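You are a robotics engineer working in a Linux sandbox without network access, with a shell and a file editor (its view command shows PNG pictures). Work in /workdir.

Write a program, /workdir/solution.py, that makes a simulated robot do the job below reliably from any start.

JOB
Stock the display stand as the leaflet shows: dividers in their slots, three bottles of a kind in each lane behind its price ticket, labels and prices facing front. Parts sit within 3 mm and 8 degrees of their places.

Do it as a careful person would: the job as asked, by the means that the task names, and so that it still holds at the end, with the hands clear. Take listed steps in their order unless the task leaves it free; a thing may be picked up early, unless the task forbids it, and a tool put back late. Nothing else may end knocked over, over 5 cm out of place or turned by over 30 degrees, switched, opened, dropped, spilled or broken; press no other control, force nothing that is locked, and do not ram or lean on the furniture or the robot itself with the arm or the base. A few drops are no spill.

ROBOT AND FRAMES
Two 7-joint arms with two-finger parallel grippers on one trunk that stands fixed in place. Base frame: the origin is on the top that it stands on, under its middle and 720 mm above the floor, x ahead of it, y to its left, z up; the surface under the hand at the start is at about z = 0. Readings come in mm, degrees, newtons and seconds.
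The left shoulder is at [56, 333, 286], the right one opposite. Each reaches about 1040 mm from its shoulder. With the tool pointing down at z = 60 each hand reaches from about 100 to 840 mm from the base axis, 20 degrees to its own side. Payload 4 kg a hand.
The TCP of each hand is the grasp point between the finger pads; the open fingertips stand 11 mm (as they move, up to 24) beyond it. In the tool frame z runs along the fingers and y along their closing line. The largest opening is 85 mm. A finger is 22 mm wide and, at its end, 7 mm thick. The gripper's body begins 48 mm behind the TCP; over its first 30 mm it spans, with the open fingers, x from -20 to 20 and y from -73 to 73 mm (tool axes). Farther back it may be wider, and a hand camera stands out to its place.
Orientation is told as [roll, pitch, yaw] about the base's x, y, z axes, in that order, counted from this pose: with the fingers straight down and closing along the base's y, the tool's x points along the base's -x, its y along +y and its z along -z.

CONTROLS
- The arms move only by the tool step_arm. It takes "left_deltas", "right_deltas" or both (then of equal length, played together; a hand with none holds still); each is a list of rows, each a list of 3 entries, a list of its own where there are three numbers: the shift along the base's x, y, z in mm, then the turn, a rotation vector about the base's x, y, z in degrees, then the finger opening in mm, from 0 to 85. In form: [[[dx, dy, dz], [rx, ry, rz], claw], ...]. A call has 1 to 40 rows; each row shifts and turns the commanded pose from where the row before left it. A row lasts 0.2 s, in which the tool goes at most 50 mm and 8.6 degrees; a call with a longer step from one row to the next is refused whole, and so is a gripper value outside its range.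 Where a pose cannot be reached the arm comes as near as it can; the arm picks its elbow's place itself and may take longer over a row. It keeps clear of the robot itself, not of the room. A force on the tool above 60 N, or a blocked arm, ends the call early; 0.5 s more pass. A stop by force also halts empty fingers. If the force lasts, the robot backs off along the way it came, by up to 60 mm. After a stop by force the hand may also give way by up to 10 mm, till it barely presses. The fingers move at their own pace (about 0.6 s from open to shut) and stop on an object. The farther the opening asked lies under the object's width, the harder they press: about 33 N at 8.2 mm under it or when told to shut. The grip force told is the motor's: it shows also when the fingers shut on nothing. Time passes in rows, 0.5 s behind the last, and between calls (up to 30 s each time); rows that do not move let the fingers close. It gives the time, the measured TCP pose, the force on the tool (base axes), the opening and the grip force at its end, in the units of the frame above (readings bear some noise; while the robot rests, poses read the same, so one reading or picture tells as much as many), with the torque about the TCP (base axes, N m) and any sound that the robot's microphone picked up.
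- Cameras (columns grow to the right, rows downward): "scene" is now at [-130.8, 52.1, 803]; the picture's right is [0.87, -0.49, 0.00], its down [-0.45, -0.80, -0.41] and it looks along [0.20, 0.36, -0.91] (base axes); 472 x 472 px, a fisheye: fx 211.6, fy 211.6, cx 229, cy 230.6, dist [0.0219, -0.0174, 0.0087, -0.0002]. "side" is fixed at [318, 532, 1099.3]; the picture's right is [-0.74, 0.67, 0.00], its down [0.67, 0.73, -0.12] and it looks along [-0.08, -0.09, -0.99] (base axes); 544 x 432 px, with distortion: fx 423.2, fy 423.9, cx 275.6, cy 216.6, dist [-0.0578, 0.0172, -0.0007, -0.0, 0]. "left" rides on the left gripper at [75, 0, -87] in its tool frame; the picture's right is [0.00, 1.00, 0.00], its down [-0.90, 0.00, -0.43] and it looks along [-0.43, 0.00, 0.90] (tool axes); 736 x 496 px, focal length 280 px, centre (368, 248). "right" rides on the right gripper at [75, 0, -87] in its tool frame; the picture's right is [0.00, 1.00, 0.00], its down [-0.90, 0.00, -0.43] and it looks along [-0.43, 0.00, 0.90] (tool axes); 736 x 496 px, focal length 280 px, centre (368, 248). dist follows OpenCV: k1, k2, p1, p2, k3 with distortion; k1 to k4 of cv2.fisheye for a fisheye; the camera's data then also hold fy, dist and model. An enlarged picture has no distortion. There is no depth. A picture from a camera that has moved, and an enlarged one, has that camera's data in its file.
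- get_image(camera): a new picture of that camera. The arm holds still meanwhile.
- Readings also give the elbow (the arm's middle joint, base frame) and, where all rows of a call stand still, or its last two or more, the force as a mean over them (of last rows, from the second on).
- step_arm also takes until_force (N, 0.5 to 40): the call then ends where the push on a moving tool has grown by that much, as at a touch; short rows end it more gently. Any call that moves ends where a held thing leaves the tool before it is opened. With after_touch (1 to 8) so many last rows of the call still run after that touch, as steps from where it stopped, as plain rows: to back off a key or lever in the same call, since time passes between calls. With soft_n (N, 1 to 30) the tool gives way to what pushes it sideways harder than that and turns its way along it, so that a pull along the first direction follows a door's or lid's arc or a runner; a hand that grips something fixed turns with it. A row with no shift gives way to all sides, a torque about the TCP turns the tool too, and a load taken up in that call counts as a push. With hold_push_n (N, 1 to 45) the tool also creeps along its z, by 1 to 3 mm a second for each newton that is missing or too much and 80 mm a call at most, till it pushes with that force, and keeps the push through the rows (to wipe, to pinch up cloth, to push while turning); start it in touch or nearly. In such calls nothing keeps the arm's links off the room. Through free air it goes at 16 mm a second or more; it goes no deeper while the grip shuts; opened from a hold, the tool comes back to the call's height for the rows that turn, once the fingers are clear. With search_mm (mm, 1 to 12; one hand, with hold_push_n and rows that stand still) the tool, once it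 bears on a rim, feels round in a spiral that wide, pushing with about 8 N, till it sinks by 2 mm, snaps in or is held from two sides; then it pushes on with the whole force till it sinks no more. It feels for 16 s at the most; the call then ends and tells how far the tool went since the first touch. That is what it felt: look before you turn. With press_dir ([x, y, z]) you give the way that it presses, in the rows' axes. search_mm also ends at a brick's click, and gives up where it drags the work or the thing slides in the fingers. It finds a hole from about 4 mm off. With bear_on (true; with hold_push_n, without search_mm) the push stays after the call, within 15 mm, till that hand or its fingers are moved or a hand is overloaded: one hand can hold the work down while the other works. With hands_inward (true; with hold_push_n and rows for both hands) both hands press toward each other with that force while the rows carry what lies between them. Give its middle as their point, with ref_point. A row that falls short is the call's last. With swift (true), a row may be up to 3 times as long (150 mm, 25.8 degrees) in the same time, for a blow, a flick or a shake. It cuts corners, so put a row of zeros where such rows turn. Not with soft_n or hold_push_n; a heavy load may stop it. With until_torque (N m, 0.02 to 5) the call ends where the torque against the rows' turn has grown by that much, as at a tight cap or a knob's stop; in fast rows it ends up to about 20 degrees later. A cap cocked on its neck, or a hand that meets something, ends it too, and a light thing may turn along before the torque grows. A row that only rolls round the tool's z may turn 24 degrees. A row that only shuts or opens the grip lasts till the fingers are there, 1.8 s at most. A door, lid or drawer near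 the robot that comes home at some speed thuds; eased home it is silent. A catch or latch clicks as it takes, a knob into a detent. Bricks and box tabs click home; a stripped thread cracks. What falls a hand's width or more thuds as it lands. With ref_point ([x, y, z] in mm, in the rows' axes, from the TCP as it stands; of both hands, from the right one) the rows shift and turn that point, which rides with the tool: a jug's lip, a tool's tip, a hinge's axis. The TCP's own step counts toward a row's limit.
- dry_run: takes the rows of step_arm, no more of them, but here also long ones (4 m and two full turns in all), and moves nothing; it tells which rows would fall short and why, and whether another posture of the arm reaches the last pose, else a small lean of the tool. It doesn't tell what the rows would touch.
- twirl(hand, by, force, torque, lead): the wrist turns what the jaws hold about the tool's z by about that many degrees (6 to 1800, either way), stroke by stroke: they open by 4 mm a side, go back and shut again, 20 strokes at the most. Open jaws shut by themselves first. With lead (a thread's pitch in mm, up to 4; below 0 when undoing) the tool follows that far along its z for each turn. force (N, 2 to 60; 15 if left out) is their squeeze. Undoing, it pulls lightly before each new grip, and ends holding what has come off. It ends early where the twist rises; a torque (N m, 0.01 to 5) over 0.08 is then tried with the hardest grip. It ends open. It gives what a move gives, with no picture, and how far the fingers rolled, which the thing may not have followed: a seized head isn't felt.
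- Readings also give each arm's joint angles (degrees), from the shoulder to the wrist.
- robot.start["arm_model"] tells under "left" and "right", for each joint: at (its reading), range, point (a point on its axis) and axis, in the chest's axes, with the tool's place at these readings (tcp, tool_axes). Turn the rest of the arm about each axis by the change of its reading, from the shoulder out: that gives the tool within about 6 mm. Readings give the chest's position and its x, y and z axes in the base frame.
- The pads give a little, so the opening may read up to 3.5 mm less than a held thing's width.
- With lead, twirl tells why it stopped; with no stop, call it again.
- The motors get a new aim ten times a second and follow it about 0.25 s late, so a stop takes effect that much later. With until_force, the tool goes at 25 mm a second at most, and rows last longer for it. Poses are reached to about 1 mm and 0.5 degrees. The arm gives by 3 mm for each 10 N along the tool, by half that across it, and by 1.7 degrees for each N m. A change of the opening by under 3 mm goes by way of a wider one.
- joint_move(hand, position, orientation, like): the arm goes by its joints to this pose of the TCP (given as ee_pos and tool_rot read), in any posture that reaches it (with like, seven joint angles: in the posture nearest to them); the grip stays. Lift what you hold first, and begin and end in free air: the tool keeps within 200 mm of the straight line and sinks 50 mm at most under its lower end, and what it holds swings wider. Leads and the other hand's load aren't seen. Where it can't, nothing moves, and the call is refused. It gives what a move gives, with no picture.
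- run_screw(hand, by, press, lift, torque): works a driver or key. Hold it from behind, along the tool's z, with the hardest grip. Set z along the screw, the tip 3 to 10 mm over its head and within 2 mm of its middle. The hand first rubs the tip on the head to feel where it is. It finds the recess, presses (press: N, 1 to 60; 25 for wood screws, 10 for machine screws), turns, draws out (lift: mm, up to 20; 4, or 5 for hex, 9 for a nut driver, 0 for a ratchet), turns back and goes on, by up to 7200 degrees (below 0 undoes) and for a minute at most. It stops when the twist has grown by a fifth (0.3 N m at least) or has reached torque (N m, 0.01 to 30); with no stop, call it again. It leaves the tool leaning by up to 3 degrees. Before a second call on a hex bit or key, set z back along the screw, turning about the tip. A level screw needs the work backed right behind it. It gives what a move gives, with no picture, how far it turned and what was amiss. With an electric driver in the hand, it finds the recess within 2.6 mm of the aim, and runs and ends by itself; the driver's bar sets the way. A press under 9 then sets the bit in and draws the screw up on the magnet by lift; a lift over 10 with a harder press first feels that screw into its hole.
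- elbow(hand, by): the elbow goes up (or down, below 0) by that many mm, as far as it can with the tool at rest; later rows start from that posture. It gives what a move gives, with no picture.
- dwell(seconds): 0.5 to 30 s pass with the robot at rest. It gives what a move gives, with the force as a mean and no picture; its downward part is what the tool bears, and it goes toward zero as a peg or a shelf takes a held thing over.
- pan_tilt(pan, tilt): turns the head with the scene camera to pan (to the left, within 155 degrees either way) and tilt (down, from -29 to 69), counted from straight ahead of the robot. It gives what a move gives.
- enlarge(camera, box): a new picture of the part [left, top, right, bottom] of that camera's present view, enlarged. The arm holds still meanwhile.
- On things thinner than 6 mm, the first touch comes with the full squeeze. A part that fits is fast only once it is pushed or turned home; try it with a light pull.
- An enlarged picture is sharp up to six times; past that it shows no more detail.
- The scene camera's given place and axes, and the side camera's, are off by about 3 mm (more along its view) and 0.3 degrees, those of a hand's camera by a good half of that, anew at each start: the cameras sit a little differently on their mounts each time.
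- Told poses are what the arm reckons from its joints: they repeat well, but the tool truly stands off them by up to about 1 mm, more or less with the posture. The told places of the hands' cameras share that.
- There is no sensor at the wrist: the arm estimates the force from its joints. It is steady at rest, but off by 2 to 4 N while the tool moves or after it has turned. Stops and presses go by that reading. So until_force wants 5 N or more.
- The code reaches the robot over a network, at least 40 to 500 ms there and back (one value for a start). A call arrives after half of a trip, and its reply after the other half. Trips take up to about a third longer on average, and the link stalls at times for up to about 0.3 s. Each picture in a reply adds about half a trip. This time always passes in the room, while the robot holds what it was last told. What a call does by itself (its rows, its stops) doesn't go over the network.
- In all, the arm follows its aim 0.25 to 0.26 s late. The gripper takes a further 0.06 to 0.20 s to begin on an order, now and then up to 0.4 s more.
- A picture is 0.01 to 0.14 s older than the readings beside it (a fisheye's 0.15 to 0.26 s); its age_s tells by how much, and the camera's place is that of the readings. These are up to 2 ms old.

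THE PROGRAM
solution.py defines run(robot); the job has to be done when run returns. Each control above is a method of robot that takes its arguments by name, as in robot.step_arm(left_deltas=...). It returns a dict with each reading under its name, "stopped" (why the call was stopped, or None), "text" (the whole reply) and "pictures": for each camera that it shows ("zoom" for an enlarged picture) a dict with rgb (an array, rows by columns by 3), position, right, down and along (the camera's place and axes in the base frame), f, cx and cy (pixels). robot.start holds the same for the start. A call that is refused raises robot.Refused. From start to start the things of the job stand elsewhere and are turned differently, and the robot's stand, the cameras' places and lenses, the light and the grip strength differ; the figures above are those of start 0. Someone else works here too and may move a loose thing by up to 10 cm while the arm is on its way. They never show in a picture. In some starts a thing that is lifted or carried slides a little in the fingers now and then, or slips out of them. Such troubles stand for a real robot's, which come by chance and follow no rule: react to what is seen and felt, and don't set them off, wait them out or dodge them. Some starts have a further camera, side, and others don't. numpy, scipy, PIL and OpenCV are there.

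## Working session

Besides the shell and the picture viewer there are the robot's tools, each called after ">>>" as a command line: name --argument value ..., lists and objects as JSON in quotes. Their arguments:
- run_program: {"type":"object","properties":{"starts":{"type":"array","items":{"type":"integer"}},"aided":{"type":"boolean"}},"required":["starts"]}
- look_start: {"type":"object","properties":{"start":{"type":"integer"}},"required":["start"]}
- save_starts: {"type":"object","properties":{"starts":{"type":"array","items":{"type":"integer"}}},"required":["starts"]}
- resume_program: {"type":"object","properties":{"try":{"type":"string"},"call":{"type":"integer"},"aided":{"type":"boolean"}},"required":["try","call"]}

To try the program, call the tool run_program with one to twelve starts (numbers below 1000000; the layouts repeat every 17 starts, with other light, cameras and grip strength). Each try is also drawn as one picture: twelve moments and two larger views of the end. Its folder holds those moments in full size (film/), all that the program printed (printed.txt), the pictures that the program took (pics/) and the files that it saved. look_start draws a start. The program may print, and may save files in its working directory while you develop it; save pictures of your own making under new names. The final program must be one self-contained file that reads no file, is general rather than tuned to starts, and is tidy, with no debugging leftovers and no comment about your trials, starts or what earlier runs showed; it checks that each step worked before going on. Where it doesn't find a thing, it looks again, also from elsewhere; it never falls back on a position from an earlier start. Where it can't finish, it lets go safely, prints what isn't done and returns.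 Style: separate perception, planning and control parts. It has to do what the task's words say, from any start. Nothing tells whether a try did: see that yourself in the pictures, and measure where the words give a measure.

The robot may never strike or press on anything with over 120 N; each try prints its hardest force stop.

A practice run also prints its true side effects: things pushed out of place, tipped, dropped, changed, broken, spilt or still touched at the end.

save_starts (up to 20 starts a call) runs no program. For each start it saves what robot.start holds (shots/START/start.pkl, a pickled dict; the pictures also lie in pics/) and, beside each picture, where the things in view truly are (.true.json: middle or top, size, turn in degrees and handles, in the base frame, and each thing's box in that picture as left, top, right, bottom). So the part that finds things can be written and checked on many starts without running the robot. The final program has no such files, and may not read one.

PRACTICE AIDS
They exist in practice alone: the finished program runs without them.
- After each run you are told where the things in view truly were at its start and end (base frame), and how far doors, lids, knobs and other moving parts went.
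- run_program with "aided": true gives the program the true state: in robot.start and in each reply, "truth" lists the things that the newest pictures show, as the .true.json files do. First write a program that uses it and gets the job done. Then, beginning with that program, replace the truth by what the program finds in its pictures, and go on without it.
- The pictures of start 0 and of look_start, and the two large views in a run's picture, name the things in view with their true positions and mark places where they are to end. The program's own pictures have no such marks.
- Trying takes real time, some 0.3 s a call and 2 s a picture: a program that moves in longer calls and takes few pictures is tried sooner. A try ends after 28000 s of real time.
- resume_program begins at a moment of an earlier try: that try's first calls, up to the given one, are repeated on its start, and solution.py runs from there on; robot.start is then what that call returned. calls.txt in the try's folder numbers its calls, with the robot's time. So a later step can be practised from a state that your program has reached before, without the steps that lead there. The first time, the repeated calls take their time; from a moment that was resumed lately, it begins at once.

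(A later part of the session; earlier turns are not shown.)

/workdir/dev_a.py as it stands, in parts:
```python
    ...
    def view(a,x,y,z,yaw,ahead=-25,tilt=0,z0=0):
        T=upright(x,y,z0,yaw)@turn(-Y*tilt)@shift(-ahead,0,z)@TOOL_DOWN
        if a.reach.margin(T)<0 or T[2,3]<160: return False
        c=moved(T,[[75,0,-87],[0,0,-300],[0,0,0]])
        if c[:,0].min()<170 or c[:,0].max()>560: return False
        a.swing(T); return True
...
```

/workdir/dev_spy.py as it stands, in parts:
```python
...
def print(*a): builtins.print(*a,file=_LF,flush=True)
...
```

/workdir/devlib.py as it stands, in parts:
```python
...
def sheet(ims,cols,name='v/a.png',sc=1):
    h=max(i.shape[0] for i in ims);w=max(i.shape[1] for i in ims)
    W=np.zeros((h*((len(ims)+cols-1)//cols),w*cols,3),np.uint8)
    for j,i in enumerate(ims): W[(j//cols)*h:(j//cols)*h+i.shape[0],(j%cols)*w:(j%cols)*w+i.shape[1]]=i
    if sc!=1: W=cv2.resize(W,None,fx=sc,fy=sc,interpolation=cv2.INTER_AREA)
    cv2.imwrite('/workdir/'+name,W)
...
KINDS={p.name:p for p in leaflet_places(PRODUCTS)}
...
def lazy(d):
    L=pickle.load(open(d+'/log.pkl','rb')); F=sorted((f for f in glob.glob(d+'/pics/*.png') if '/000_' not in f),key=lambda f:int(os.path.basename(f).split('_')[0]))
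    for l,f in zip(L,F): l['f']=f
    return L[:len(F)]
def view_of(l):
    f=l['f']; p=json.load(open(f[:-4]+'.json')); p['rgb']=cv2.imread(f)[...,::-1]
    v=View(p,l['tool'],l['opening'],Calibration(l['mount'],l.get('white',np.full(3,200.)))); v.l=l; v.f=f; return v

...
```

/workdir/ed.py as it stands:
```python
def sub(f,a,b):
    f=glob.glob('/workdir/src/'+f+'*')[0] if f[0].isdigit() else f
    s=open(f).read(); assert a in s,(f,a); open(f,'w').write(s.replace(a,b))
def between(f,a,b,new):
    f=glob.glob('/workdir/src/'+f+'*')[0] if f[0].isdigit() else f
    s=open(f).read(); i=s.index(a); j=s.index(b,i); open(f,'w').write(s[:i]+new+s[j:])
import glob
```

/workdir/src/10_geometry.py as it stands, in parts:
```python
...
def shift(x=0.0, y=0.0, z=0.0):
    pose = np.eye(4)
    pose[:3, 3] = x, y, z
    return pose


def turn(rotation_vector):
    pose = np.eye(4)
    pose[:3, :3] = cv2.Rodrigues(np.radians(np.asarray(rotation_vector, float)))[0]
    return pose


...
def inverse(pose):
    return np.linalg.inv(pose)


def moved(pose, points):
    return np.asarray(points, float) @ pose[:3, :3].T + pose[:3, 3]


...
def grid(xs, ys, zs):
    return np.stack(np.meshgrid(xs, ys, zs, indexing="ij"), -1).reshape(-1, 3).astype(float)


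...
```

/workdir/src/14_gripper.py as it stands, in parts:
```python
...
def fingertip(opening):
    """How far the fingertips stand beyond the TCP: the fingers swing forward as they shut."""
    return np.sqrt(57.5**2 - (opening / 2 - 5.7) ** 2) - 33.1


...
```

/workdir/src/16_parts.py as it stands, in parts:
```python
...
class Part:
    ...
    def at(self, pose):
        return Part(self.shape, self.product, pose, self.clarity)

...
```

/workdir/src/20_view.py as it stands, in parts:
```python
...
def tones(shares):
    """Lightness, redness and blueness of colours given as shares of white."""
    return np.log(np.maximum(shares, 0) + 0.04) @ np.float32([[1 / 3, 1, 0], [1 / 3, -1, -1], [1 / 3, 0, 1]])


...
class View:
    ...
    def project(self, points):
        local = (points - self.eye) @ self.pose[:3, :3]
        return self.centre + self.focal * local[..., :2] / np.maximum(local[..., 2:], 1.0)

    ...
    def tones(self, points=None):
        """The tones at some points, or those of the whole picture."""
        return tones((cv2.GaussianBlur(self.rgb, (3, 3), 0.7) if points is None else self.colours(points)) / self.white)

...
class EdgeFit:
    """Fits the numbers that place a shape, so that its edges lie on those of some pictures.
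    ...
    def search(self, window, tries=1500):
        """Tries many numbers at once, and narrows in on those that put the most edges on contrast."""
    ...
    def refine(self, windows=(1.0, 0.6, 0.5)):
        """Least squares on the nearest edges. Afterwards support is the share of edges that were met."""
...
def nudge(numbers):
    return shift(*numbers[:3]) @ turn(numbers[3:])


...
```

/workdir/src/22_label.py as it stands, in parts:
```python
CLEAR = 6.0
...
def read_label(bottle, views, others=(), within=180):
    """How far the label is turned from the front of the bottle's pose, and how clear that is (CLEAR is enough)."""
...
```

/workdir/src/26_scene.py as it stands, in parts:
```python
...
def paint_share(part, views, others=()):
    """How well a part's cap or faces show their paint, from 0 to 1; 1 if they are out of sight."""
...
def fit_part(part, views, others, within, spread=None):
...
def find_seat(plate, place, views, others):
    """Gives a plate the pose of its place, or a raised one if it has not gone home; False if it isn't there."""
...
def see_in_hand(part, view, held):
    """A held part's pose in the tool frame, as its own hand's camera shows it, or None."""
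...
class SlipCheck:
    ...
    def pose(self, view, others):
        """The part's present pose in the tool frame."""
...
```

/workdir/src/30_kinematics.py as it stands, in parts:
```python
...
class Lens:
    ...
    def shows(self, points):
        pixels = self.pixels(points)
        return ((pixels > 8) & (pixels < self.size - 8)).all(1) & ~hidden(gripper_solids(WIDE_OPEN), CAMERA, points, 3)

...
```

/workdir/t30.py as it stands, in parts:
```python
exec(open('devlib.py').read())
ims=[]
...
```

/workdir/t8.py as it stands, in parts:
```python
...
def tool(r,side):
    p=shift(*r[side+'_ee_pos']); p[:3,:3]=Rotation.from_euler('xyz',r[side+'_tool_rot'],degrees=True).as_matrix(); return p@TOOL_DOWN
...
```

View /workdir/v/a.png

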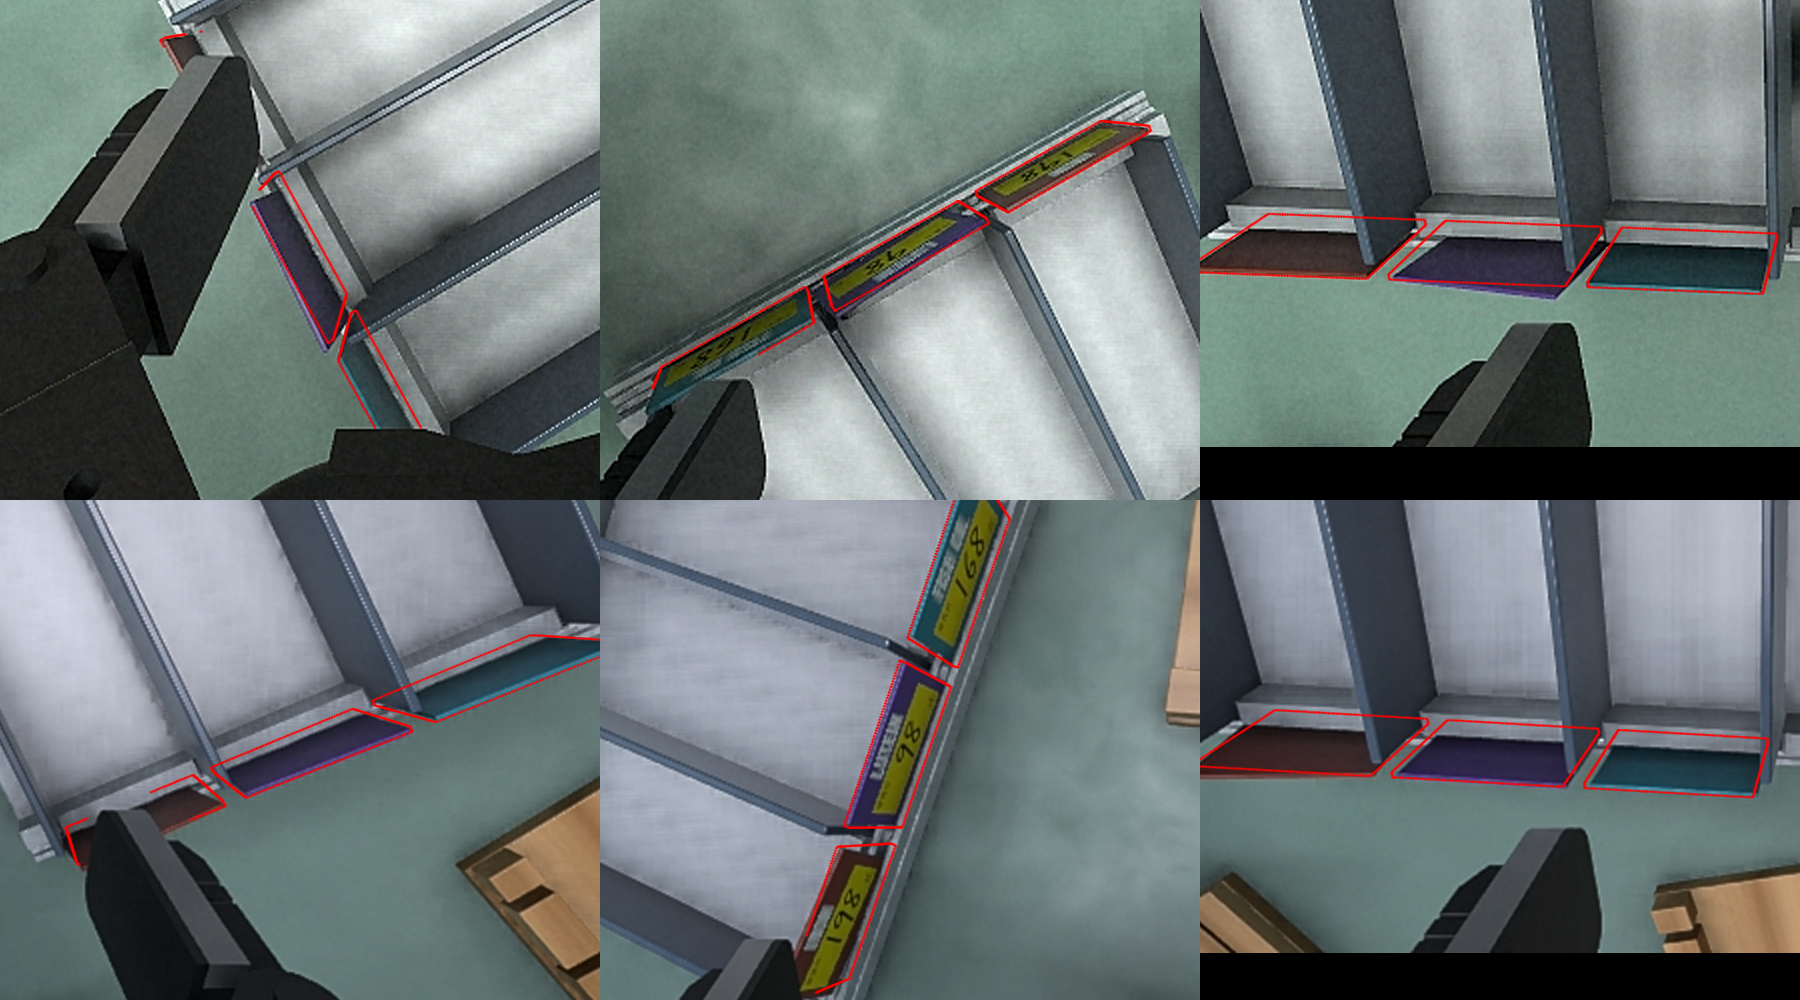

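```bash
cd /workdir && cat > e2.py <<'EOF'
exec(open('ed.py').read())
between('26','def find_seat(','def find_front','''def find_seat(plate, place, views, others):
    """Gives a plate the pose of its place, or a raised one if it has not gone home; False if it isn't there."""
    plate.pose, half = place.pose, plate.shape.length / 2
    fit = fit_part(plate, views, others, 12, (1.5, 0.2, 4, 1.0, 180 / half, 0.15))
    home = fit_part(plate, views, others, 2, (0.5, 0.3, 0.1, 1.5, 0.05, 0.15))
    rise = moved(inverse(place.pose) @ fit.pose, grid((-half, half), [0], [0]))[:, 2].max()
    if rise > 6 and fit.support > max(home.support + 0.06, 0.5) and fit.count > 100:
        plate.pose = fit.pose
    return paint_share(plate, views, others) > 0.15


''')
between('26','def see_in_hand(','class Clutter','''def fit_in_hand(part, view, spread, window):
    """Fits a held part's pose; spread holds shifts along the tool's axes, and turns about the pads."""
    pads = view.tool @ shift(z=fingertip(view.opening) - 8)

    def place(numbers):
        return [pads @ nudge(numbers) @ inverse(pads) @ part.pose]

    return EdgeFit(part.shape, [view], place, spread).search(window, 4000).refine()


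def see_held_bottle(bottle, view, others):
    """A held bottle's pose, as its own hand's camera shows it."""
    fit = fit_in_hand(bottle, view, (1, 1, 5, 0.1, 0.1, 0.01), 16)
    tipped = fit_in_hand(bottle, view, (2.5, 0.3, 7, 1, 4, 0.01), 16)
    fit = tipped if tipped.support > fit.support + 0.12 else fit
    bottle = bottle.at(fit.pose) if fit.support > 0.5 else bottle
    angle, clarity = read_label(bottle, [view], others, 24)
    return bottle.pose @ turn(Z * angle * (clarity > CLEAR and abs(angle) > 2.5))


def see_held_plate(plate, view):
    """A held plate's pose, as its own hand's camera shows it edge-on."""
    fit = fit_in_hand(plate, view, (0.01, 0.3, 0.01, 0.7, 0.01, 0.7), 3)
    plate = plate.at(fit.pose) if fit.support > 0.5 else plate
    return plate.pose @ shift(*find_slide(plate, view))


def find_slide(plate, view):
    """How a plate that is seen edge-on is shifted in its own plane: its rim is even from corner to corner."""
    shape, side = plate.shape, np.sign(view.tool[:3, 0] @ plate.pose[:3, 0])
    eye = moved(inverse(plate.pose), view.eye) * [1, 0, 1]
    corners = grid([side * shape.length / 2], [0], [shape.height, 0]) - eye

    def bearings(rays):
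        return np.maximum.accumulate(np.arctan2(side * rays[..., 0], -rays[..., 2]), axis=-1)

    steps = np.arange(bearings(corners)[0] - 0.1, bearings(corners)[1] + 0.1, 0.001)
    distances = np.interp(steps, bearings(corners), np.linalg.norm(corners, axis=1))
    rim = eye + distances[:, None] * np.column_stack([side * np.sin(steps), 0 * steps, -np.cos(steps)])
    seen = view.tones(moved(plate.pose, rim[:, None] + np.outer(np.linspace(-0.3, 0.3, 9), shape.thickness * Y))).mean(1)
    sharp, smooth = [np.linalg.norm(ndimage.gaussian_filter1d(seen, blur, axis=0, order=1), axis=1) for blur in (2, 10)]
    change = view.shows(moved(plate.pose, rim)) * np.maximum(sharp - smooth - 0.004, 0)
    edge = change / (change + 0.02)
    slides = grid(np.arange(-8, 8, 0.2), [0], np.arange(-8, 3, 0.5))
    marks = bearings(corners + slides[:, None])
    on_rim = (steps < marks[:, 1:] - 0.015) & (abs(steps - marks[:, :1]) > 0.015)
    merit = np.interp(marks, steps, edge).sum(1) - 1.5 * (edge * on_rim).max(1) - slides**2 @ [0.01, 0, 0.003]
    return slides[merit.argmax()] * (merit.max() > 0.3)


''')
EOF
python3 e2.py; cat > t20.py <<'EOF'
exec(open('devlib.py').read())
ims=[]; kind=sys.argv[1]; E=[]
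for d in sys.argv[2:]:
    L=lazy(d); seen=0
    for l in L:
        if not l['load']: seen=0
        elif kind in l['load'][0] and 'zoom' in l['f'] and 'insert' in l['tag'] and seen<2:
            if not seen: held=l['load'][1]
            seen+=1; v=view_of(l); p0=KINDS[l['load'][0]].at(v.tool@held)
            p=p0.at(see_held_plate(p0,v)); e=moved(inverse(p0.pose),p.pose[:3,3])
            side=np.sign(v.tool[:3,0]@p.pose[:3,0]); h=p.shape.length/2; H=p.shape.height; c=moved(p0.pose,[side*h,0,H]); ray=moved(inverse(p.pose),c)-moved(inverse(p.pose),v.eye)
            T=[t for t in l['truth'] or [] if kind in t['name']]
            t=min(T,key=lambda t:np.linalg.norm(t['centre']-p0.middle)) if T else None
            tr=moved(inverse(p0.pose),t['centre'])-Z*H/2 if t else 0*Z
            if seen==1: print('\n',d[5:],l['n'],'slope %.2f'%(side*ray[0]/ray[2]),'true',(tr*[side,1,1]).round(1)[::2],end=' ')
            print((e*[side,1,1]).round(1)[::2],end=' ')
            if seen>1: continue
            im=np.clip(v.rgb[...,::-1]*1.2,0,255).astype(np.uint8).copy()
            for q,col,s in ((p0,(0,0,255),1),(p,(0,255,0),-1)):
              for z in (0,H):
                u=v.project(moved(q.pose,[side*h,0,z])).astype(int); cv2.line(im,(u[0]+15*s,u[1]),(u[0]+40*s,u[1]),col,1)
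            u=int(v.project(c)[0]); im=im[:,max(0,u-45):u+45]
            cv2.putText(im,'%s'%d[14:],(2,15),0,.5,(0,255,255)); ims.append(im)
sheet(ims,20)
EOF
python3 t20.py ticket runs/011_start* runs/009_start*; cp v/a.png v/b.png;  python3 t20.py divider runs/011_start* runs/009_start*
```

```text
 011_start0 221 slope 0.03 true [-0.2  0.7] [ 0.4 -1. ] [-0.2 -5.5] 
 011_start0 245 slope 0.23 true [-0.1 -5.1] [ 1. -1.] [ 1.2 -1. ] 
 011_start0 327 slope 0.24 true [0.4 1.7] [ 0.8 -0.5] [ 1.2 -3. ] 
 011_start0 351 slope 0.46 true [-0.6  2. ] [-0.8 -1. ] [0.  1.5] 
 011_start1 183 slope 0.79 true [-0.9  0.7] [-0.2  1. ] [-0.2  1. ] 
 011_start1 207 slope 0.82 true [ 0.5 -0.1] [1.4 2.5] [0.8 2.5] 
 011_start1 233 slope 0.50 true [-1.5  0.4] [-0.4  2. ] [-0.8  2. ] 
 011_start13 189 slope 0.79 true [ 1.5 -3.7] [ 0.4 -5. ] [ 0.4 -4.5] 
 011_start13 229 slope 0.76 true [0.7 0.7] [0.  0.5] [ 0.2 -1. ] 
 011_start13 253 slope 0.47 true [0.5 1.6] [-0.   0.5] [-0.   0.5] 
 011_start4 227 slope 0.46 true [-0.  -1.3] [-1.   1.5] [-2.  -1.5] 
 011_start4 291 slope 1.94 true [0.6 0. ] [-0.2  1. ] [0. 1.] 
 011_start4 324 slope 0.24 true [1.5 0.4] [-0.  -3.5] [ 0.6 -2.5] 
 011_start7 231 slope 0.50 true [1.4 0.4] [ 0.2 -0.5] [-0.6 -0.5] 
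 011_start7 255 slope 4.39 true [1.3 0.3] [0.2 1. ] [0.8 1. ] 
 011_start7 291 slope 0.45 true [-0.1  0.2] [-0.4  1. ] [-0.2  2. ] 
 009_start0 598 slope 0.03 true [ 0.5 -4.2] [-0.  0.] [-1.4  1.5] 
 009_start0 624 slope 0.23 true [0.1 1.4] [ 0.  -1.5] [ 0.6 -1.5] 
 009_start0 651 slope 0.46 true [0.3 1.4] [-0.  -0.5] [0.2 2.5] 
 009_start1 227 slope 0.82 true [-0.   0.1] [0.6 1.5] [0.2 2. ] 
 009_start1 252 slope 0.80 true [-0.5  0.2] [0.4 2. ] [0.  2.5] 
 009_start1 278 slope 0.49 true [-0.6  0.4] [0.6 2.5] [-0.8 -1. ] 
 009_start16 359 slope 0.48 true [ 1.6 -0.1] [ 0.8 -0. ] [1. 0.] 
 009_start16 385 slope 2.00 true [1.5 0.7] [1.8 1. ] [2.2 1.5] 
 009_start16 474 slope 0.44 true [1.8 0.2] [1.6 2. ] [ 0.8 -3. ] 
 011_start0 76 slope 0.12 true [2.  0.9] [0.4 1.5] [-4.2  1.5] 
 011_start0 100 slope 0.11 true [-0.3  0.3] [-0.4  1.5] [-0.6  0. ] 
 011_start0 127 slope -0.37 true [-1.5  1. ] [-0.6 -1.5] [-0.6 -0.5] 
 011_start0 151 slope -0.07 true [0.5 0.6] [0.8 0.5] [0.4 0.5] 
 011_start1 78 slope -0.05 true [0.5 0.4] [ 0.8 -2. ] [1.6 1.5] 
 011_start1 102 slope -0.07 true [ 0.7 -0.1] [1. 0.] [ 1. -1.] 
 011_start1 126 slope -0.06 true [ 1.3 -0.7] [ 1. -0.] [0.6 1. ] 
 011_start1 150 slope -0.09 true [0.  0.6] [-0.6  1. ] [-0.4 -0.5] 
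 011_start13 79 slope -0.08 true [ 0.4 -0.4] [-0.6 -1.5] [-2.2  1. ] 
 011_start13 104 slope -0.10 true [0.7 0.1] [-1.8 -1. ] [-1.   0.5] 
 011_start13 128 slope -0.09 true [1.6 0.1] [-1.2  1. ] [-1.  -0.5] 
 011_start13 153 slope -0.09 true [0.6 1.1] [-1.6  0. ] [-0.8  0.5] 
 011_start4 78 slope 0.12 true [ 0.1 -0.7] [-0.4  1.5] [0. 0.] 
 011_start4 103 slope -0.09 true [-0.4  0.5] [-0.4  0.5] [-1.4  0. ] 
 011_start4 127 slope -0.11 true [-0.1 -0.5] [-0.6  0. ] [-0.4 -0.5] 
 011_start4 154 slope 0.64 true [-0.3  0.5] [-0.2  2. ] [-0.   2.5] 
 011_start7 119 slope -0.06 true [1.1 0.3] [ 0.6 -1. ] [0.6 0.5] 
 011_start7 143 slope -0.06 true [0.6 1. ] [ 0.6 -1. ] [-0.2 -1. ] 
 011_start7 168 slope -0.07 true [1.5 0.1] [ 1.  -0.5] [ 0.6 -1. ] 
 011_start7 195 slope -0.11 true [-0.   0.9] [-0.2  1. ] [0.2 0.5] 
 009_start0 75 slope 0.11 true [0.3 0.6] [0.4 2.5] [0.2 0.5] 
 009_start0 100 slope 0.11 true [0.2 0.3] [-0.2 -0.5] [ 0.2 -1. ] 
 009_start0 130 slope -0.37 true [ 1.  -0.1] [-0.4  1.5] [ 0.6 -1. ] 
 009_start0 157 slope -0.09 true [-0.5  0.1] [-0.4  0.5] [-0.8  1. ] 
 009_start0 193 slope 0.37 true [-0.4 -1. ] [-1.  1.] [0. 0.] 
 009_start0 222 slope 0.19 true [ 2.7 -0.4] [0. 0.] [-4.8  2.5] 
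 009_start0 250 slope 0.20 true [1.6 3.2] [0.6 2.5] [0.6 0.5] 
 009_start0 288 slope 0.39 true [0.3 0.4] [-0.4  2.5] [-3.2 -4.5] 
 009_start0 317 slope 0.18 true [-0.8  1. ] [-0.8  2. ] [0. 0.] 
 009_start0 345 slope -0.10 true [-1.7  3.8] [-1.2 -1. ] [-1.4 -0.5] 
 009_start0 383 slope 0.40 true [-0.8 -1.2] [-1.6 -1. ] [-4.  -6.5] 
 009_start0 409 slope 0.17 true [0.3 0.6] [-0.6  2.5] [-0.4  2.5] 
 009_start0 438 slope -0.10 true [-0.4 -0.4] [-0.4 -0.5] [-0.4 -0.5] 
 009_start0 474 slope 0.39 true [-1.2 -1.4] [-1.6 -0.5] [0. 0.] 
 009_start0 503 slope 0.19 true [0.2 0.8] [0.2 2.5] [0.2 2.5] 
 009_start0 534 slope -0.08 true [0.3 0.2] [-0.2 -1. ] [ 0. -1.] 
 009_start0 687 slope 0.38 true [ 0.6 -0.7] [-0.2  0.5] [-0.  0.] 
 009_start0 716 slope 0.19 true [0.7 1.1] [0.4 2.5] [0.6 2. ] 
 009_start0 745 slope -0.10 true [0.4 4.3] [1. 0.] [ 0.8 -0.5] 
 009_start1 77 slope -0.06 true [ 1.5 -0. ] [1.2 1. ] [ 2.2 -0. ] 
 009_start1 102 slope -0.07 true [0.4 0.1] [0.6 1. ] [1.2 1. ] 
 009_start1 127 slope -0.05 true [-0.   1.7] [0.4 2. ] [-0. -0.] 
 009_start1 153 slope -0.09 true [1.6 0.9] [0.8 0.5] [1. 1.] 
 009_start1 190 slope -0.10 true [-4.1  1.9] [-3.6  1. ] [-4.2 -2.5] 
 009_start1 315 slope -0.09 true [0.2 4.4] [-1.  1.] [-1.  0.] 
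 009_start1 342 slope -0.12 true [ 2.2 -0.9] [0.6 1. ] [ 0.8 -0. ] 
 009_start16 76 slope -0.38 true [0.8 0.7] [1. 1.] [0.8 2.5] 
 009_start16 101 slope -0.09 true [-1.   0.5] [-1.8  0. ] [-1. -1.] 
 009_start16 126 slope -0.39 true [ 1.3 -0.4] [-0.  0.] [-0.  0.] 
 009_start16 154 slope 0.18 true [ 0.6 -0.5] [0.4 1. ] [0.8 2. ] 
 009_start16 188 slope -0.39 true [-0.1  4.6] [ 0.4 -0.5] [ 0.6 -0.5] 
 009_start16 222 slope -0.40 true [0.3 3.7] [ 1.2 -1. ] [0.8 0. ] 
 009_start16 256 slope -0.40 true [-0.5  3.9] [0. 0.] [ 0.8 -0.5] 
 009_start16 290 slope -0.40 true [-0.4  3.2] [-0.2 -0.5] [-0.2 -0. ] 
 009_start16 663 slope -0.40 true [1.9 5.6] [2.  2.5] 
 009_start16 785 slope 0.18 true [4.5 7.1] [-0.2  0. ] 
```

View /workdir/v/b.png

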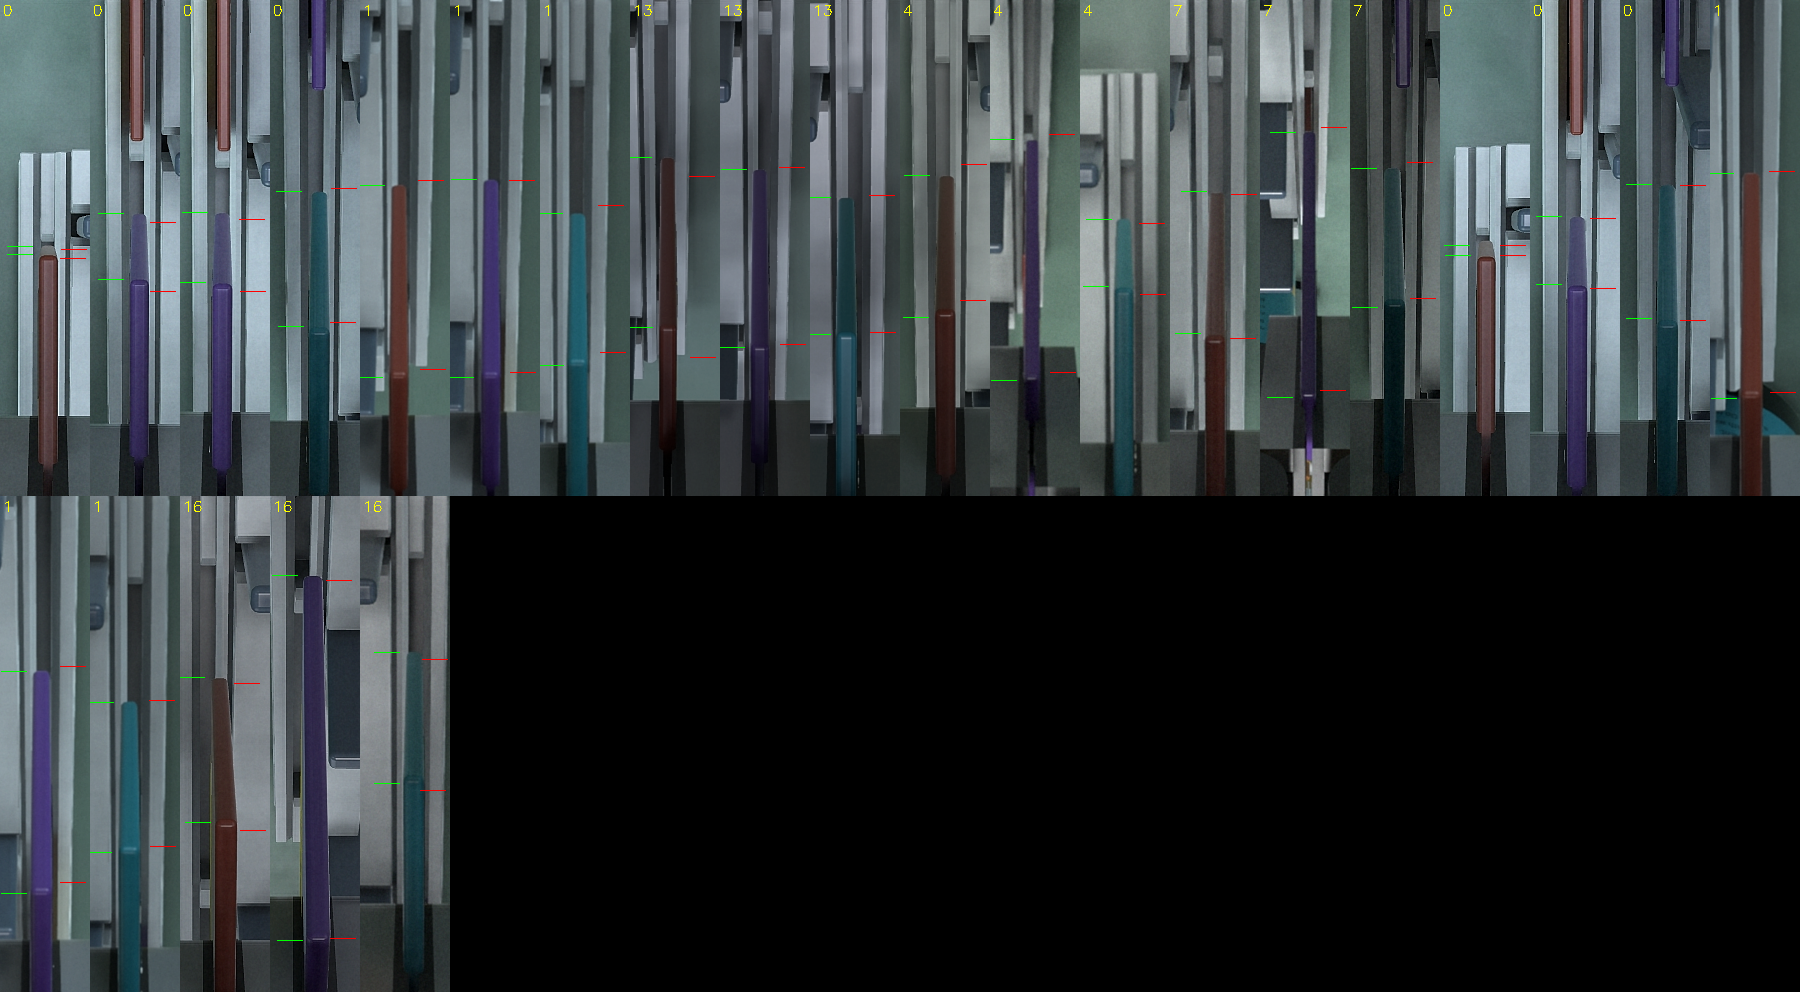

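```bash
cd /workdir && cat > e2.py <<'EOF'
exec(open('ed.py').read())
sub('26','merit = np.interp(marks, steps, edge).sum(1) - 1.5 * (edge * on_rim).max(1) - slides**2 @ [0.01, 0, 0.003]',
 'at_corners = np.interp(marks, steps, ndimage.maximum_filter1d(edge, 3)).sum(1)\n    merit = at_corners - (edge * on_rim).max(1) - slides**2 @ [0.04, 0, 0.012]')
EOF
python3 e2.py; python3 t20.py ticket runs/011_start* runs/009_start* | awk 'NR%2{printf "%s |",$0;next}1' | sed -E 's/ +/ /g;s/_start/_/g;s/slope //g'; python3 t20.py divider runs/011_start* runs/009_start[01] | awk 'NR%2{printf "%s |",$0;next}1' | sed -E 's/ +/ /g;s/_start/_/g;s/slope //g'
```

```text
 | 011_0 221 0.03 true [-0.2 0.7] [0.4 0. ] [-0. -0.] 
 011_0 245 0.23 true [-0.1 -5.1] [ 1. -1.] [ 1.2 -0.5] | 011_0 327 0.24 true [0.4 1.7] [ 0.6 -1. ] [ 1.6 -1. ] 
 011_0 351 0.46 true [-0.6 2. ] [-0. 2.5] [-0.4 0.5] | 011_1 183 0.79 true [-0.9 0.7] [-0.2 1. ] [-0.4 0.5] 
 011_1 207 0.82 true [ 0.5 -0.1] [0.4 1. ] [0.4 2. ] | 011_1 233 0.50 true [-1.5 0.4] [-0.8 1. ] [-0.6 2. ] 
 011_13 189 0.79 true [ 1.5 -3.7] [ 1.4 -3.5] [ 1. -3.5] | 011_13 229 0.76 true [0.7 0.7] [-0.2 0. ] [ 0.2 -1. ] 
 011_13 253 0.47 true [0.5 1.6] [-0.2 0. ] [-0. 0.] | 011_4 227 0.46 true [-0. -1.3] [-1. 1.5] [-1. 0.5] 
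 011_4 291 1.94 true [0.6 0. ] [-0.2 1. ] [0. 1.] | 011_4 324 0.24 true [1.5 0.4] [ 0.6 -0.5] [0.8 0. ] 
 011_7 231 0.50 true [1.4 0.4] [ 0. -0.5] [0.2 2.5] | 011_7 255 4.39 true [1.3 0.3] [-0.2 1. ] [0.8 1. ] 
 011_7 291 0.45 true [-0.1 0.2] [-0.6 0.5] [-0.6 1. ] | 009_0 598 0.03 true [ 0.5 -4.2] [ 0.2 -1. ] [-0.2 -0.5] 
 009_0 624 0.23 true [0.1 1.4] [ 0.2 -0.5] [ 0.6 -1. ] | 009_0 651 0.46 true [0.3 1.4] [ 0.2 -0. ] [0. 2.] 
 009_1 227 0.82 true [-0. 0.1] [0. 0.5] [-0.4 1. ] | 009_1 252 0.80 true [-0.5 0.2] [-0. 1.5] [0. 2.5] 
 009_1 278 0.49 true [-0.6 0.4] [0. 1.] [-0.2 0.5] | 009_16 359 0.48 true [ 1.6 -0.1] [0.6 0.5] [0.8 0.5] 
 009_16 385 2.00 true [1.5 0.7] [1. 0.5] [1.6 1. ] | 009_16 474 0.44 true [1.8 0.2] [ 0.8 -0. ] [ 1.2 -1. ] 
 | 011_0 76 0.12 true [2. 0.9] [0.4 1. ] [1.4 0. ] 
 011_0 100 0.11 true [-0.3 0.3] [-0.4 0.5] [-0.6 0. ] | 011_0 127 -0.37 true [-1.5 1. ] [-0.8 -1. ] [-0.4 -0.5] 
 011_0 151 -0.07 true [0.5 0.6] [0.6 1. ] [0.4 0. ] | 011_1 78 -0.05 true [0.5 0.4] [0.8 2. ] [ 1.6 -0. ] 
 011_1 102 -0.07 true [ 0.7 -0.1] [1. 0.] [0.8 0.5] | 011_1 126 -0.06 true [ 1.3 -0.7] [0.8 1.5] [0.6 0. ] 
 011_1 150 -0.09 true [0. 0.6] [-0.4 -0.5] [-0.4 0. ] | 011_13 79 -0.08 true [ 0.4 -0.4] [-0.6 -0.5] [-2. -1.] 
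 011_13 104 -0.10 true [0.7 0.1] [-1.8 0. ] [-0.8 -1. ] | 011_13 128 -0.09 true [1.6 0.1] [-1. -0.5] [-1. 0.] 
 011_13 153 -0.09 true [0.6 1.1] [-1.6 0. ] [-0.8 0. ] | 011_4 78 0.12 true [ 0.1 -0.7] [-0.4 1. ] [-0.4 2. ] 
 011_4 103 -0.09 true [-0.4 0.5] [-0.4 0. ] [-1.4 0. ] | 011_4 127 -0.11 true [-0.1 -0.5] [-0.6 0. ] [-0.4 0. ] 
 011_4 154 0.64 true [-0.3 0.5] [-0.4 1.5] [-0. 2.5] | 011_7 119 -0.06 true [1.1 0.3] [1.2 0. ] [0.6 0. ] 
 011_7 143 -0.06 true [0.6 1. ] [0.4 0.5] [-0.2 0. ] | 011_7 168 -0.07 true [1.5 0.1] [0.8 1. ] [0.4 0.5] 
 011_7 195 -0.11 true [-0. 0.9] [-0. 0.] [0.2 0. ] | 009_0 75 0.11 true [0.3 0.6] [0.2 0.5] [ 0.2 -0. ] 
 009_0 100 0.11 true [0.2 0.3] [-0.2 0. ] [ 0.2 -0.5] | 009_0 130 -0.37 true [ 1. -0.1] [0. 0.] [0.2 0. ] 
 009_0 157 -0.09 true [-0.5 0.1] [-0.4 -0.5] [-0.8 -0. ] | 009_0 193 0.37 true [-0.4 -1. ] [-1. 1.] [0. 0.] 
 009_0 222 0.19 true [ 2.7 -0.4] [0. 0.] [0. 0.] | 009_0 250 0.20 true [1.6 3.2] [0.6 2. ] [ 0.4 -0.5] 
 009_0 288 0.39 true [0.3 0.4] [-0.4 2.5] [-2.8 -3.5] | 009_0 317 0.18 true [-0.8 1. ] [-0.8 2. ] [0. 0.] 
 009_0 345 -0.10 true [-1.7 3.8] [-1.2 -0. ] [-1.4 0. ] | 009_0 383 0.40 true [-0.8 -1.2] [-1.6 -1. ] [0. 0.] 
 009_0 409 0.17 true [0.3 0.6] [-0.8 1.5] [-0.6 1.5] | 009_0 438 -0.10 true [-0.4 -0.4] [-0.4 -0. ] [-0.4 -1.5] 
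 009_0 474 0.39 true [-1.2 -1.4] [-1.4 0. ] [0. 0.] | 009_0 503 0.19 true [0.2 0.8] [0. 1.5] [-0.2 0. ] 
 009_0 534 -0.08 true [0.3 0.2] [-0.4 0.5] [0. 0.] | 009_0 687 0.38 true [ 0.6 -0.7] [-0.2 0.5] [0.2 0.5] 
 009_0 716 0.19 true [0.7 1.1] [0.2 1.5] [0.4 1. ] | 009_0 745 -0.10 true [0.4 4.3] [0.8 1. ] [0.6 0.5] 
 009_1 77 -0.06 true [ 1.5 -0. ] [1.2 0. ] [2. 1.5] | 009_1 102 -0.07 true [0.4 0.1] [0.6 0. ] [1. 1.] 
 009_1 127 -0.05 true [-0. 1.7] [0.4 0.5] [-0. -0.] | 009_1 153 -0.09 true [1.6 0.9] [0.8 0. ] [ 1. -0.5] 
 009_1 190 -0.10 true [-4.1 1.9] [-3.4 -1. ] [-3. -2.] | 009_1 315 -0.09 true [0.2 4.4] [0.2 0.5] [0.2 0.5] 
 009_1 342 -0.12 true [ 2.2 -0.9] [0.6 0.5] [0.6 0.5] |
```

```bash
cd /workdir && for r in 0 4 7 13; do echo "# $r"; awk '/^== /{printf "\n%s ",$NF; k=$NF} /can_take True/{printf "%s ",substr($3,1,1)} /^   stand/{gsub(/[][]/," "); printf "| %s %s %s y%s %s %s ",$2,$3,$4,$7,$9,$10}' runs/011_start$r/log.txt | awk '$1>=7' | cut -c1-150; done
```

```text
# 0
7 l | 0.6 -0.8 0.5 y-0.1 0.95 n420 | -0.1 0.1 0. y-0.1 0.93 n478 
8 l | -0.3 -0.1 0.4 y-0. 0.96 n555 | 0.1 0.3 0.4 y-0. 0.95 n487 
9 l | -0.4 -0.1 0.7 y-0. 0.99 n445 | 0.3 0.1 0.6 y0. 0.99 n331 
10 l | 0.8 -1. 0.1 y0.1 0.94 n405 | 0.1 0.5 0.2 y-0. 0.88 n441 
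11 l | -0.4 1.4 0.4 y0. 0.97 n422 | -0.2 0. 0.3 y-0. 0.94 n338 
12 l | -0. -0.1 0.3 y-0. 0.92 n529 | 0.1 -0.2 0.5 y0. 0.91 n368 
9 l l l | 0.1 0.3 0.1 y-0.1 0.94 n547 | 0.4 -0.3 0.2 y0. 0.90 n432 
7 l | -0.4 -1.7 0.3 y0. 0.91 n441 | 0.3 0.4 0.5 y-0.1 0.97 n249 
7 l l l | -0.5 0.5 0. y0.1 0.95 n448 | 0.2 0. 0.2 y0. 0.83 n442 
7 l | -0.3 -0. -0.1 y0. 0.92 n496 | 0.8 -0.2 0.2 y-0. 0.96 n457 
13 l | -0.7 0.7 0.1 y-0.1 0.97 n378 | 0.1 -0.1 0.4 y0.1 0.95 n236 
14 l | -0.1 -0.3 0. y0.1 0.97 n81 | 0.4 -0.2 0.1 y0.1 0.99 n75 
15 l | -0.1 0. 0. y0.1 0.98 n114 | 0.4 -0.1 0. y0. 1.00 n95 
7 l | -0. -1.7 0.2 y-0.1 0.88 n288 | 0.4 0.8 0.4 y-0. 0.97 n148 
9 l l | 0.4 1. 0. y0.1 0.83 n507 | -0.6 -0.1 0.1 y0. 0.77 n400 
# 4
7 l | 0.6 -0.8 -0.1 y0.1 0.79 n479 | -0. -0.1 0.1 y0. 0.86 n348 
8 l | -0.5 0.6 -0.2 y0. 0.83 n422 | 0.1 -0.3 0.4 y-0.1 0.95 n323 
9 l | -0.1 -0.1 -0. y0.1 0.87 n338 | -0.2 0.1 0.1 y-0.1 1.00 n54 
10 l | 0.5 0.3 0.1 y0. 0.80 n476 | -0.6 0. 0.3 y0. 0.79 n357 
11 l | 0.3 -0.5 0.3 y-0. 0.92 n420 | -0.1 0.1 0.1 y-0. 0.83 n320 
12 l | -0.1 0.4 0.1 y-0.1 0.83 n484 | 0.4 0.3 0.3 y0.1 0.85 n481 
9 l | -0.2 -0.8 -0.2 y0. 0.87 n342 | -0. 0.1 0.2 y-0.1 0.98 n211 
9 r | -0.5 -0.1 0. y0.2 0.97 n408 | -0.3 -0.1 -0.3 y-0.1 0.97 n460 
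12 l l | -0.9 -0. -0.1 y-0.1 0.79 n377 | -0.5 0. 0.4 y0.1 0.73 n288 
13 l | 0.4 -0. 0.1 y-0. 0.86 n478 | 0.2 0.1 0.2 y0. 0.91 n486 
14 l | -0.2 -0.1 0.2 y-0. 0.84 n540 | -0.4 0.3 0.4 y0.1 0.85 n454 
15 r | 1.2 0.1 0. y0.1 0.95 n123 | 0. -0.4 0. y-0. 0.99 n96 | 0.2 -0. 0. y-0. 1.00 n29 
# 7
7 l | 0.3 -0.8 0.4 y0.1 0.96 n452 | -0.2 -0.1 0.4 y-0. 0.96 n484 
8 l | 0.2 -0. 0.3 y0.2 0.98 n533 | 0. 0.2 0.4 y-0.2 0.98 n501 
9 l | -0.4 -0.3 0.4 y-0. 1.00 n438 | -0. 0.1 0.3 y0. 0.99 n357 
10 l | 0.6 -0.1 -0.1 y0.1 0.91 n446 | 0. 0.3 -0.1 y0. 0.95 n445 
11 l | -0.7 0.1 0. y-0.1 0.98 n467 | -0.1 0.1 0.1 y-0. 0.92 n382 
12 l | 0. -0.2 0.3 y0. 0.97 n515 | -0.1 0.2 0. y0. 0.95 n474 
7 l l | 0.2 -0.4 0.1 y-0.1 0.96 n510 | 0.1 0.2 0.1 y0.1 0.96 n481 
8 l l | -0.2 0.2 0.1 y-0. 0.97 n478 | 0.4 -0. 0.2 y-0. 0.95 n429 
7 l | -0.2 -0. 0.1 y0. 0.96 n557 | -0.1 -0. 0.1 y-0. 0.94 n393 
7 l l | 0.1 -0.1 -0.2 y0.1 0.90 n356 | -0. 0.1 0.1 y-0. 0.98 n270 
8 l l | -0.2 0.1 0.2 y-0. 0.98 n479 | 0.2 -0.3 0.3 y-0. 0.94 n427 
13 l | 0.5 -0.1 -0.1 y-0. 0.97 n525 | -0.2 0.4 -0.1 y0. 0.94 n524 
14 l | -0.1 -0.1 0. y0.1 0.98 n76 | 0.2 -0.4 0.1 y0. 0.99 n71 
15 l | -1.1 -0.4 0. y0.2 0.98 n113 | -0.4 -0.3 0. y-0. 0.97 n27 | -0.5 -0.2 0. y-0. 1.00 n25 | -0.4 0.1 -0. y0. 0.99 n24 
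7 l 
# 13
7 l | 0.3 -0. 0.2 y-0. 1.00 n286 | -0. 0.1 0.3 y-0.1 0.97 n277 
8 l | 0. -1.8 -0. y0. 0.98 n400 | 0.1 -0.1 0.1 y0.1 0.96 n426 
9 l | -0.1 0.3 0.1 y-0. 0.99 n268 | 0.3 0.1 0.2 y0. 1.00 n188 
9 l | -0.2 -0.1 0.3 y0. 0.98 n299 | 0.2 0.1 0.3 y-0. 0.98 n234 
10 l | -1.3 1.4 -0.1 y0. 0.97 n504 | 0.1 -0.2 -0.1 y-0. 0.99 n427 
11 l 
10 r | -1.6 -2.5 0.3 y-0.2 0.95 n433 | 0.4 -0.1 0.4 y0. 0.98 n339 
11 r | 0.3 -0.4 0.2 y-0. 0.98 n393 | 0.3 -0.1 0.2 y-0. 0.98 n404 
12 r | -0.4 2.1 0.1 y0. 0.90 n526 | 0. -0.1 0.4 y-0. 0.94 n466 
13 l | 3.1 0.3 0.3 y0.2 0.95 n505 | 0. -0.3 0.5 y-0. 0.96 n467 
14 l | -1.2 0.1 0. y-0. 0.96 n526 | 0.2 0.1 0.1 y0. 0.96 n460 
15 l | -2.7 -0.6 0. y0.1 0.99 n155 | -0.9 -0.2 0. y-0.1 0.71 n24 
12 l l l l | 2.3 0.2 -0.2 y-0.1 0.96 n351 | 0.2 0.1 0.2 y-0. 0.99 n190 
15 l | -0.2 0.2 0.2 y-0. 0.94 n538 | 0.4 -0. -0. y0. 0.97 n338 
12 r r | -1.5 -0.7 0.3 y-0.2 0.92 n393 | -0. 0.2 0.8 y-0. 0.94 n417 
10 r | 0.8 -2.4 -0. y0. 0.98 n461 | 0.1 0.2 0.3 y-0. 0.99 n461 
11 r 
```

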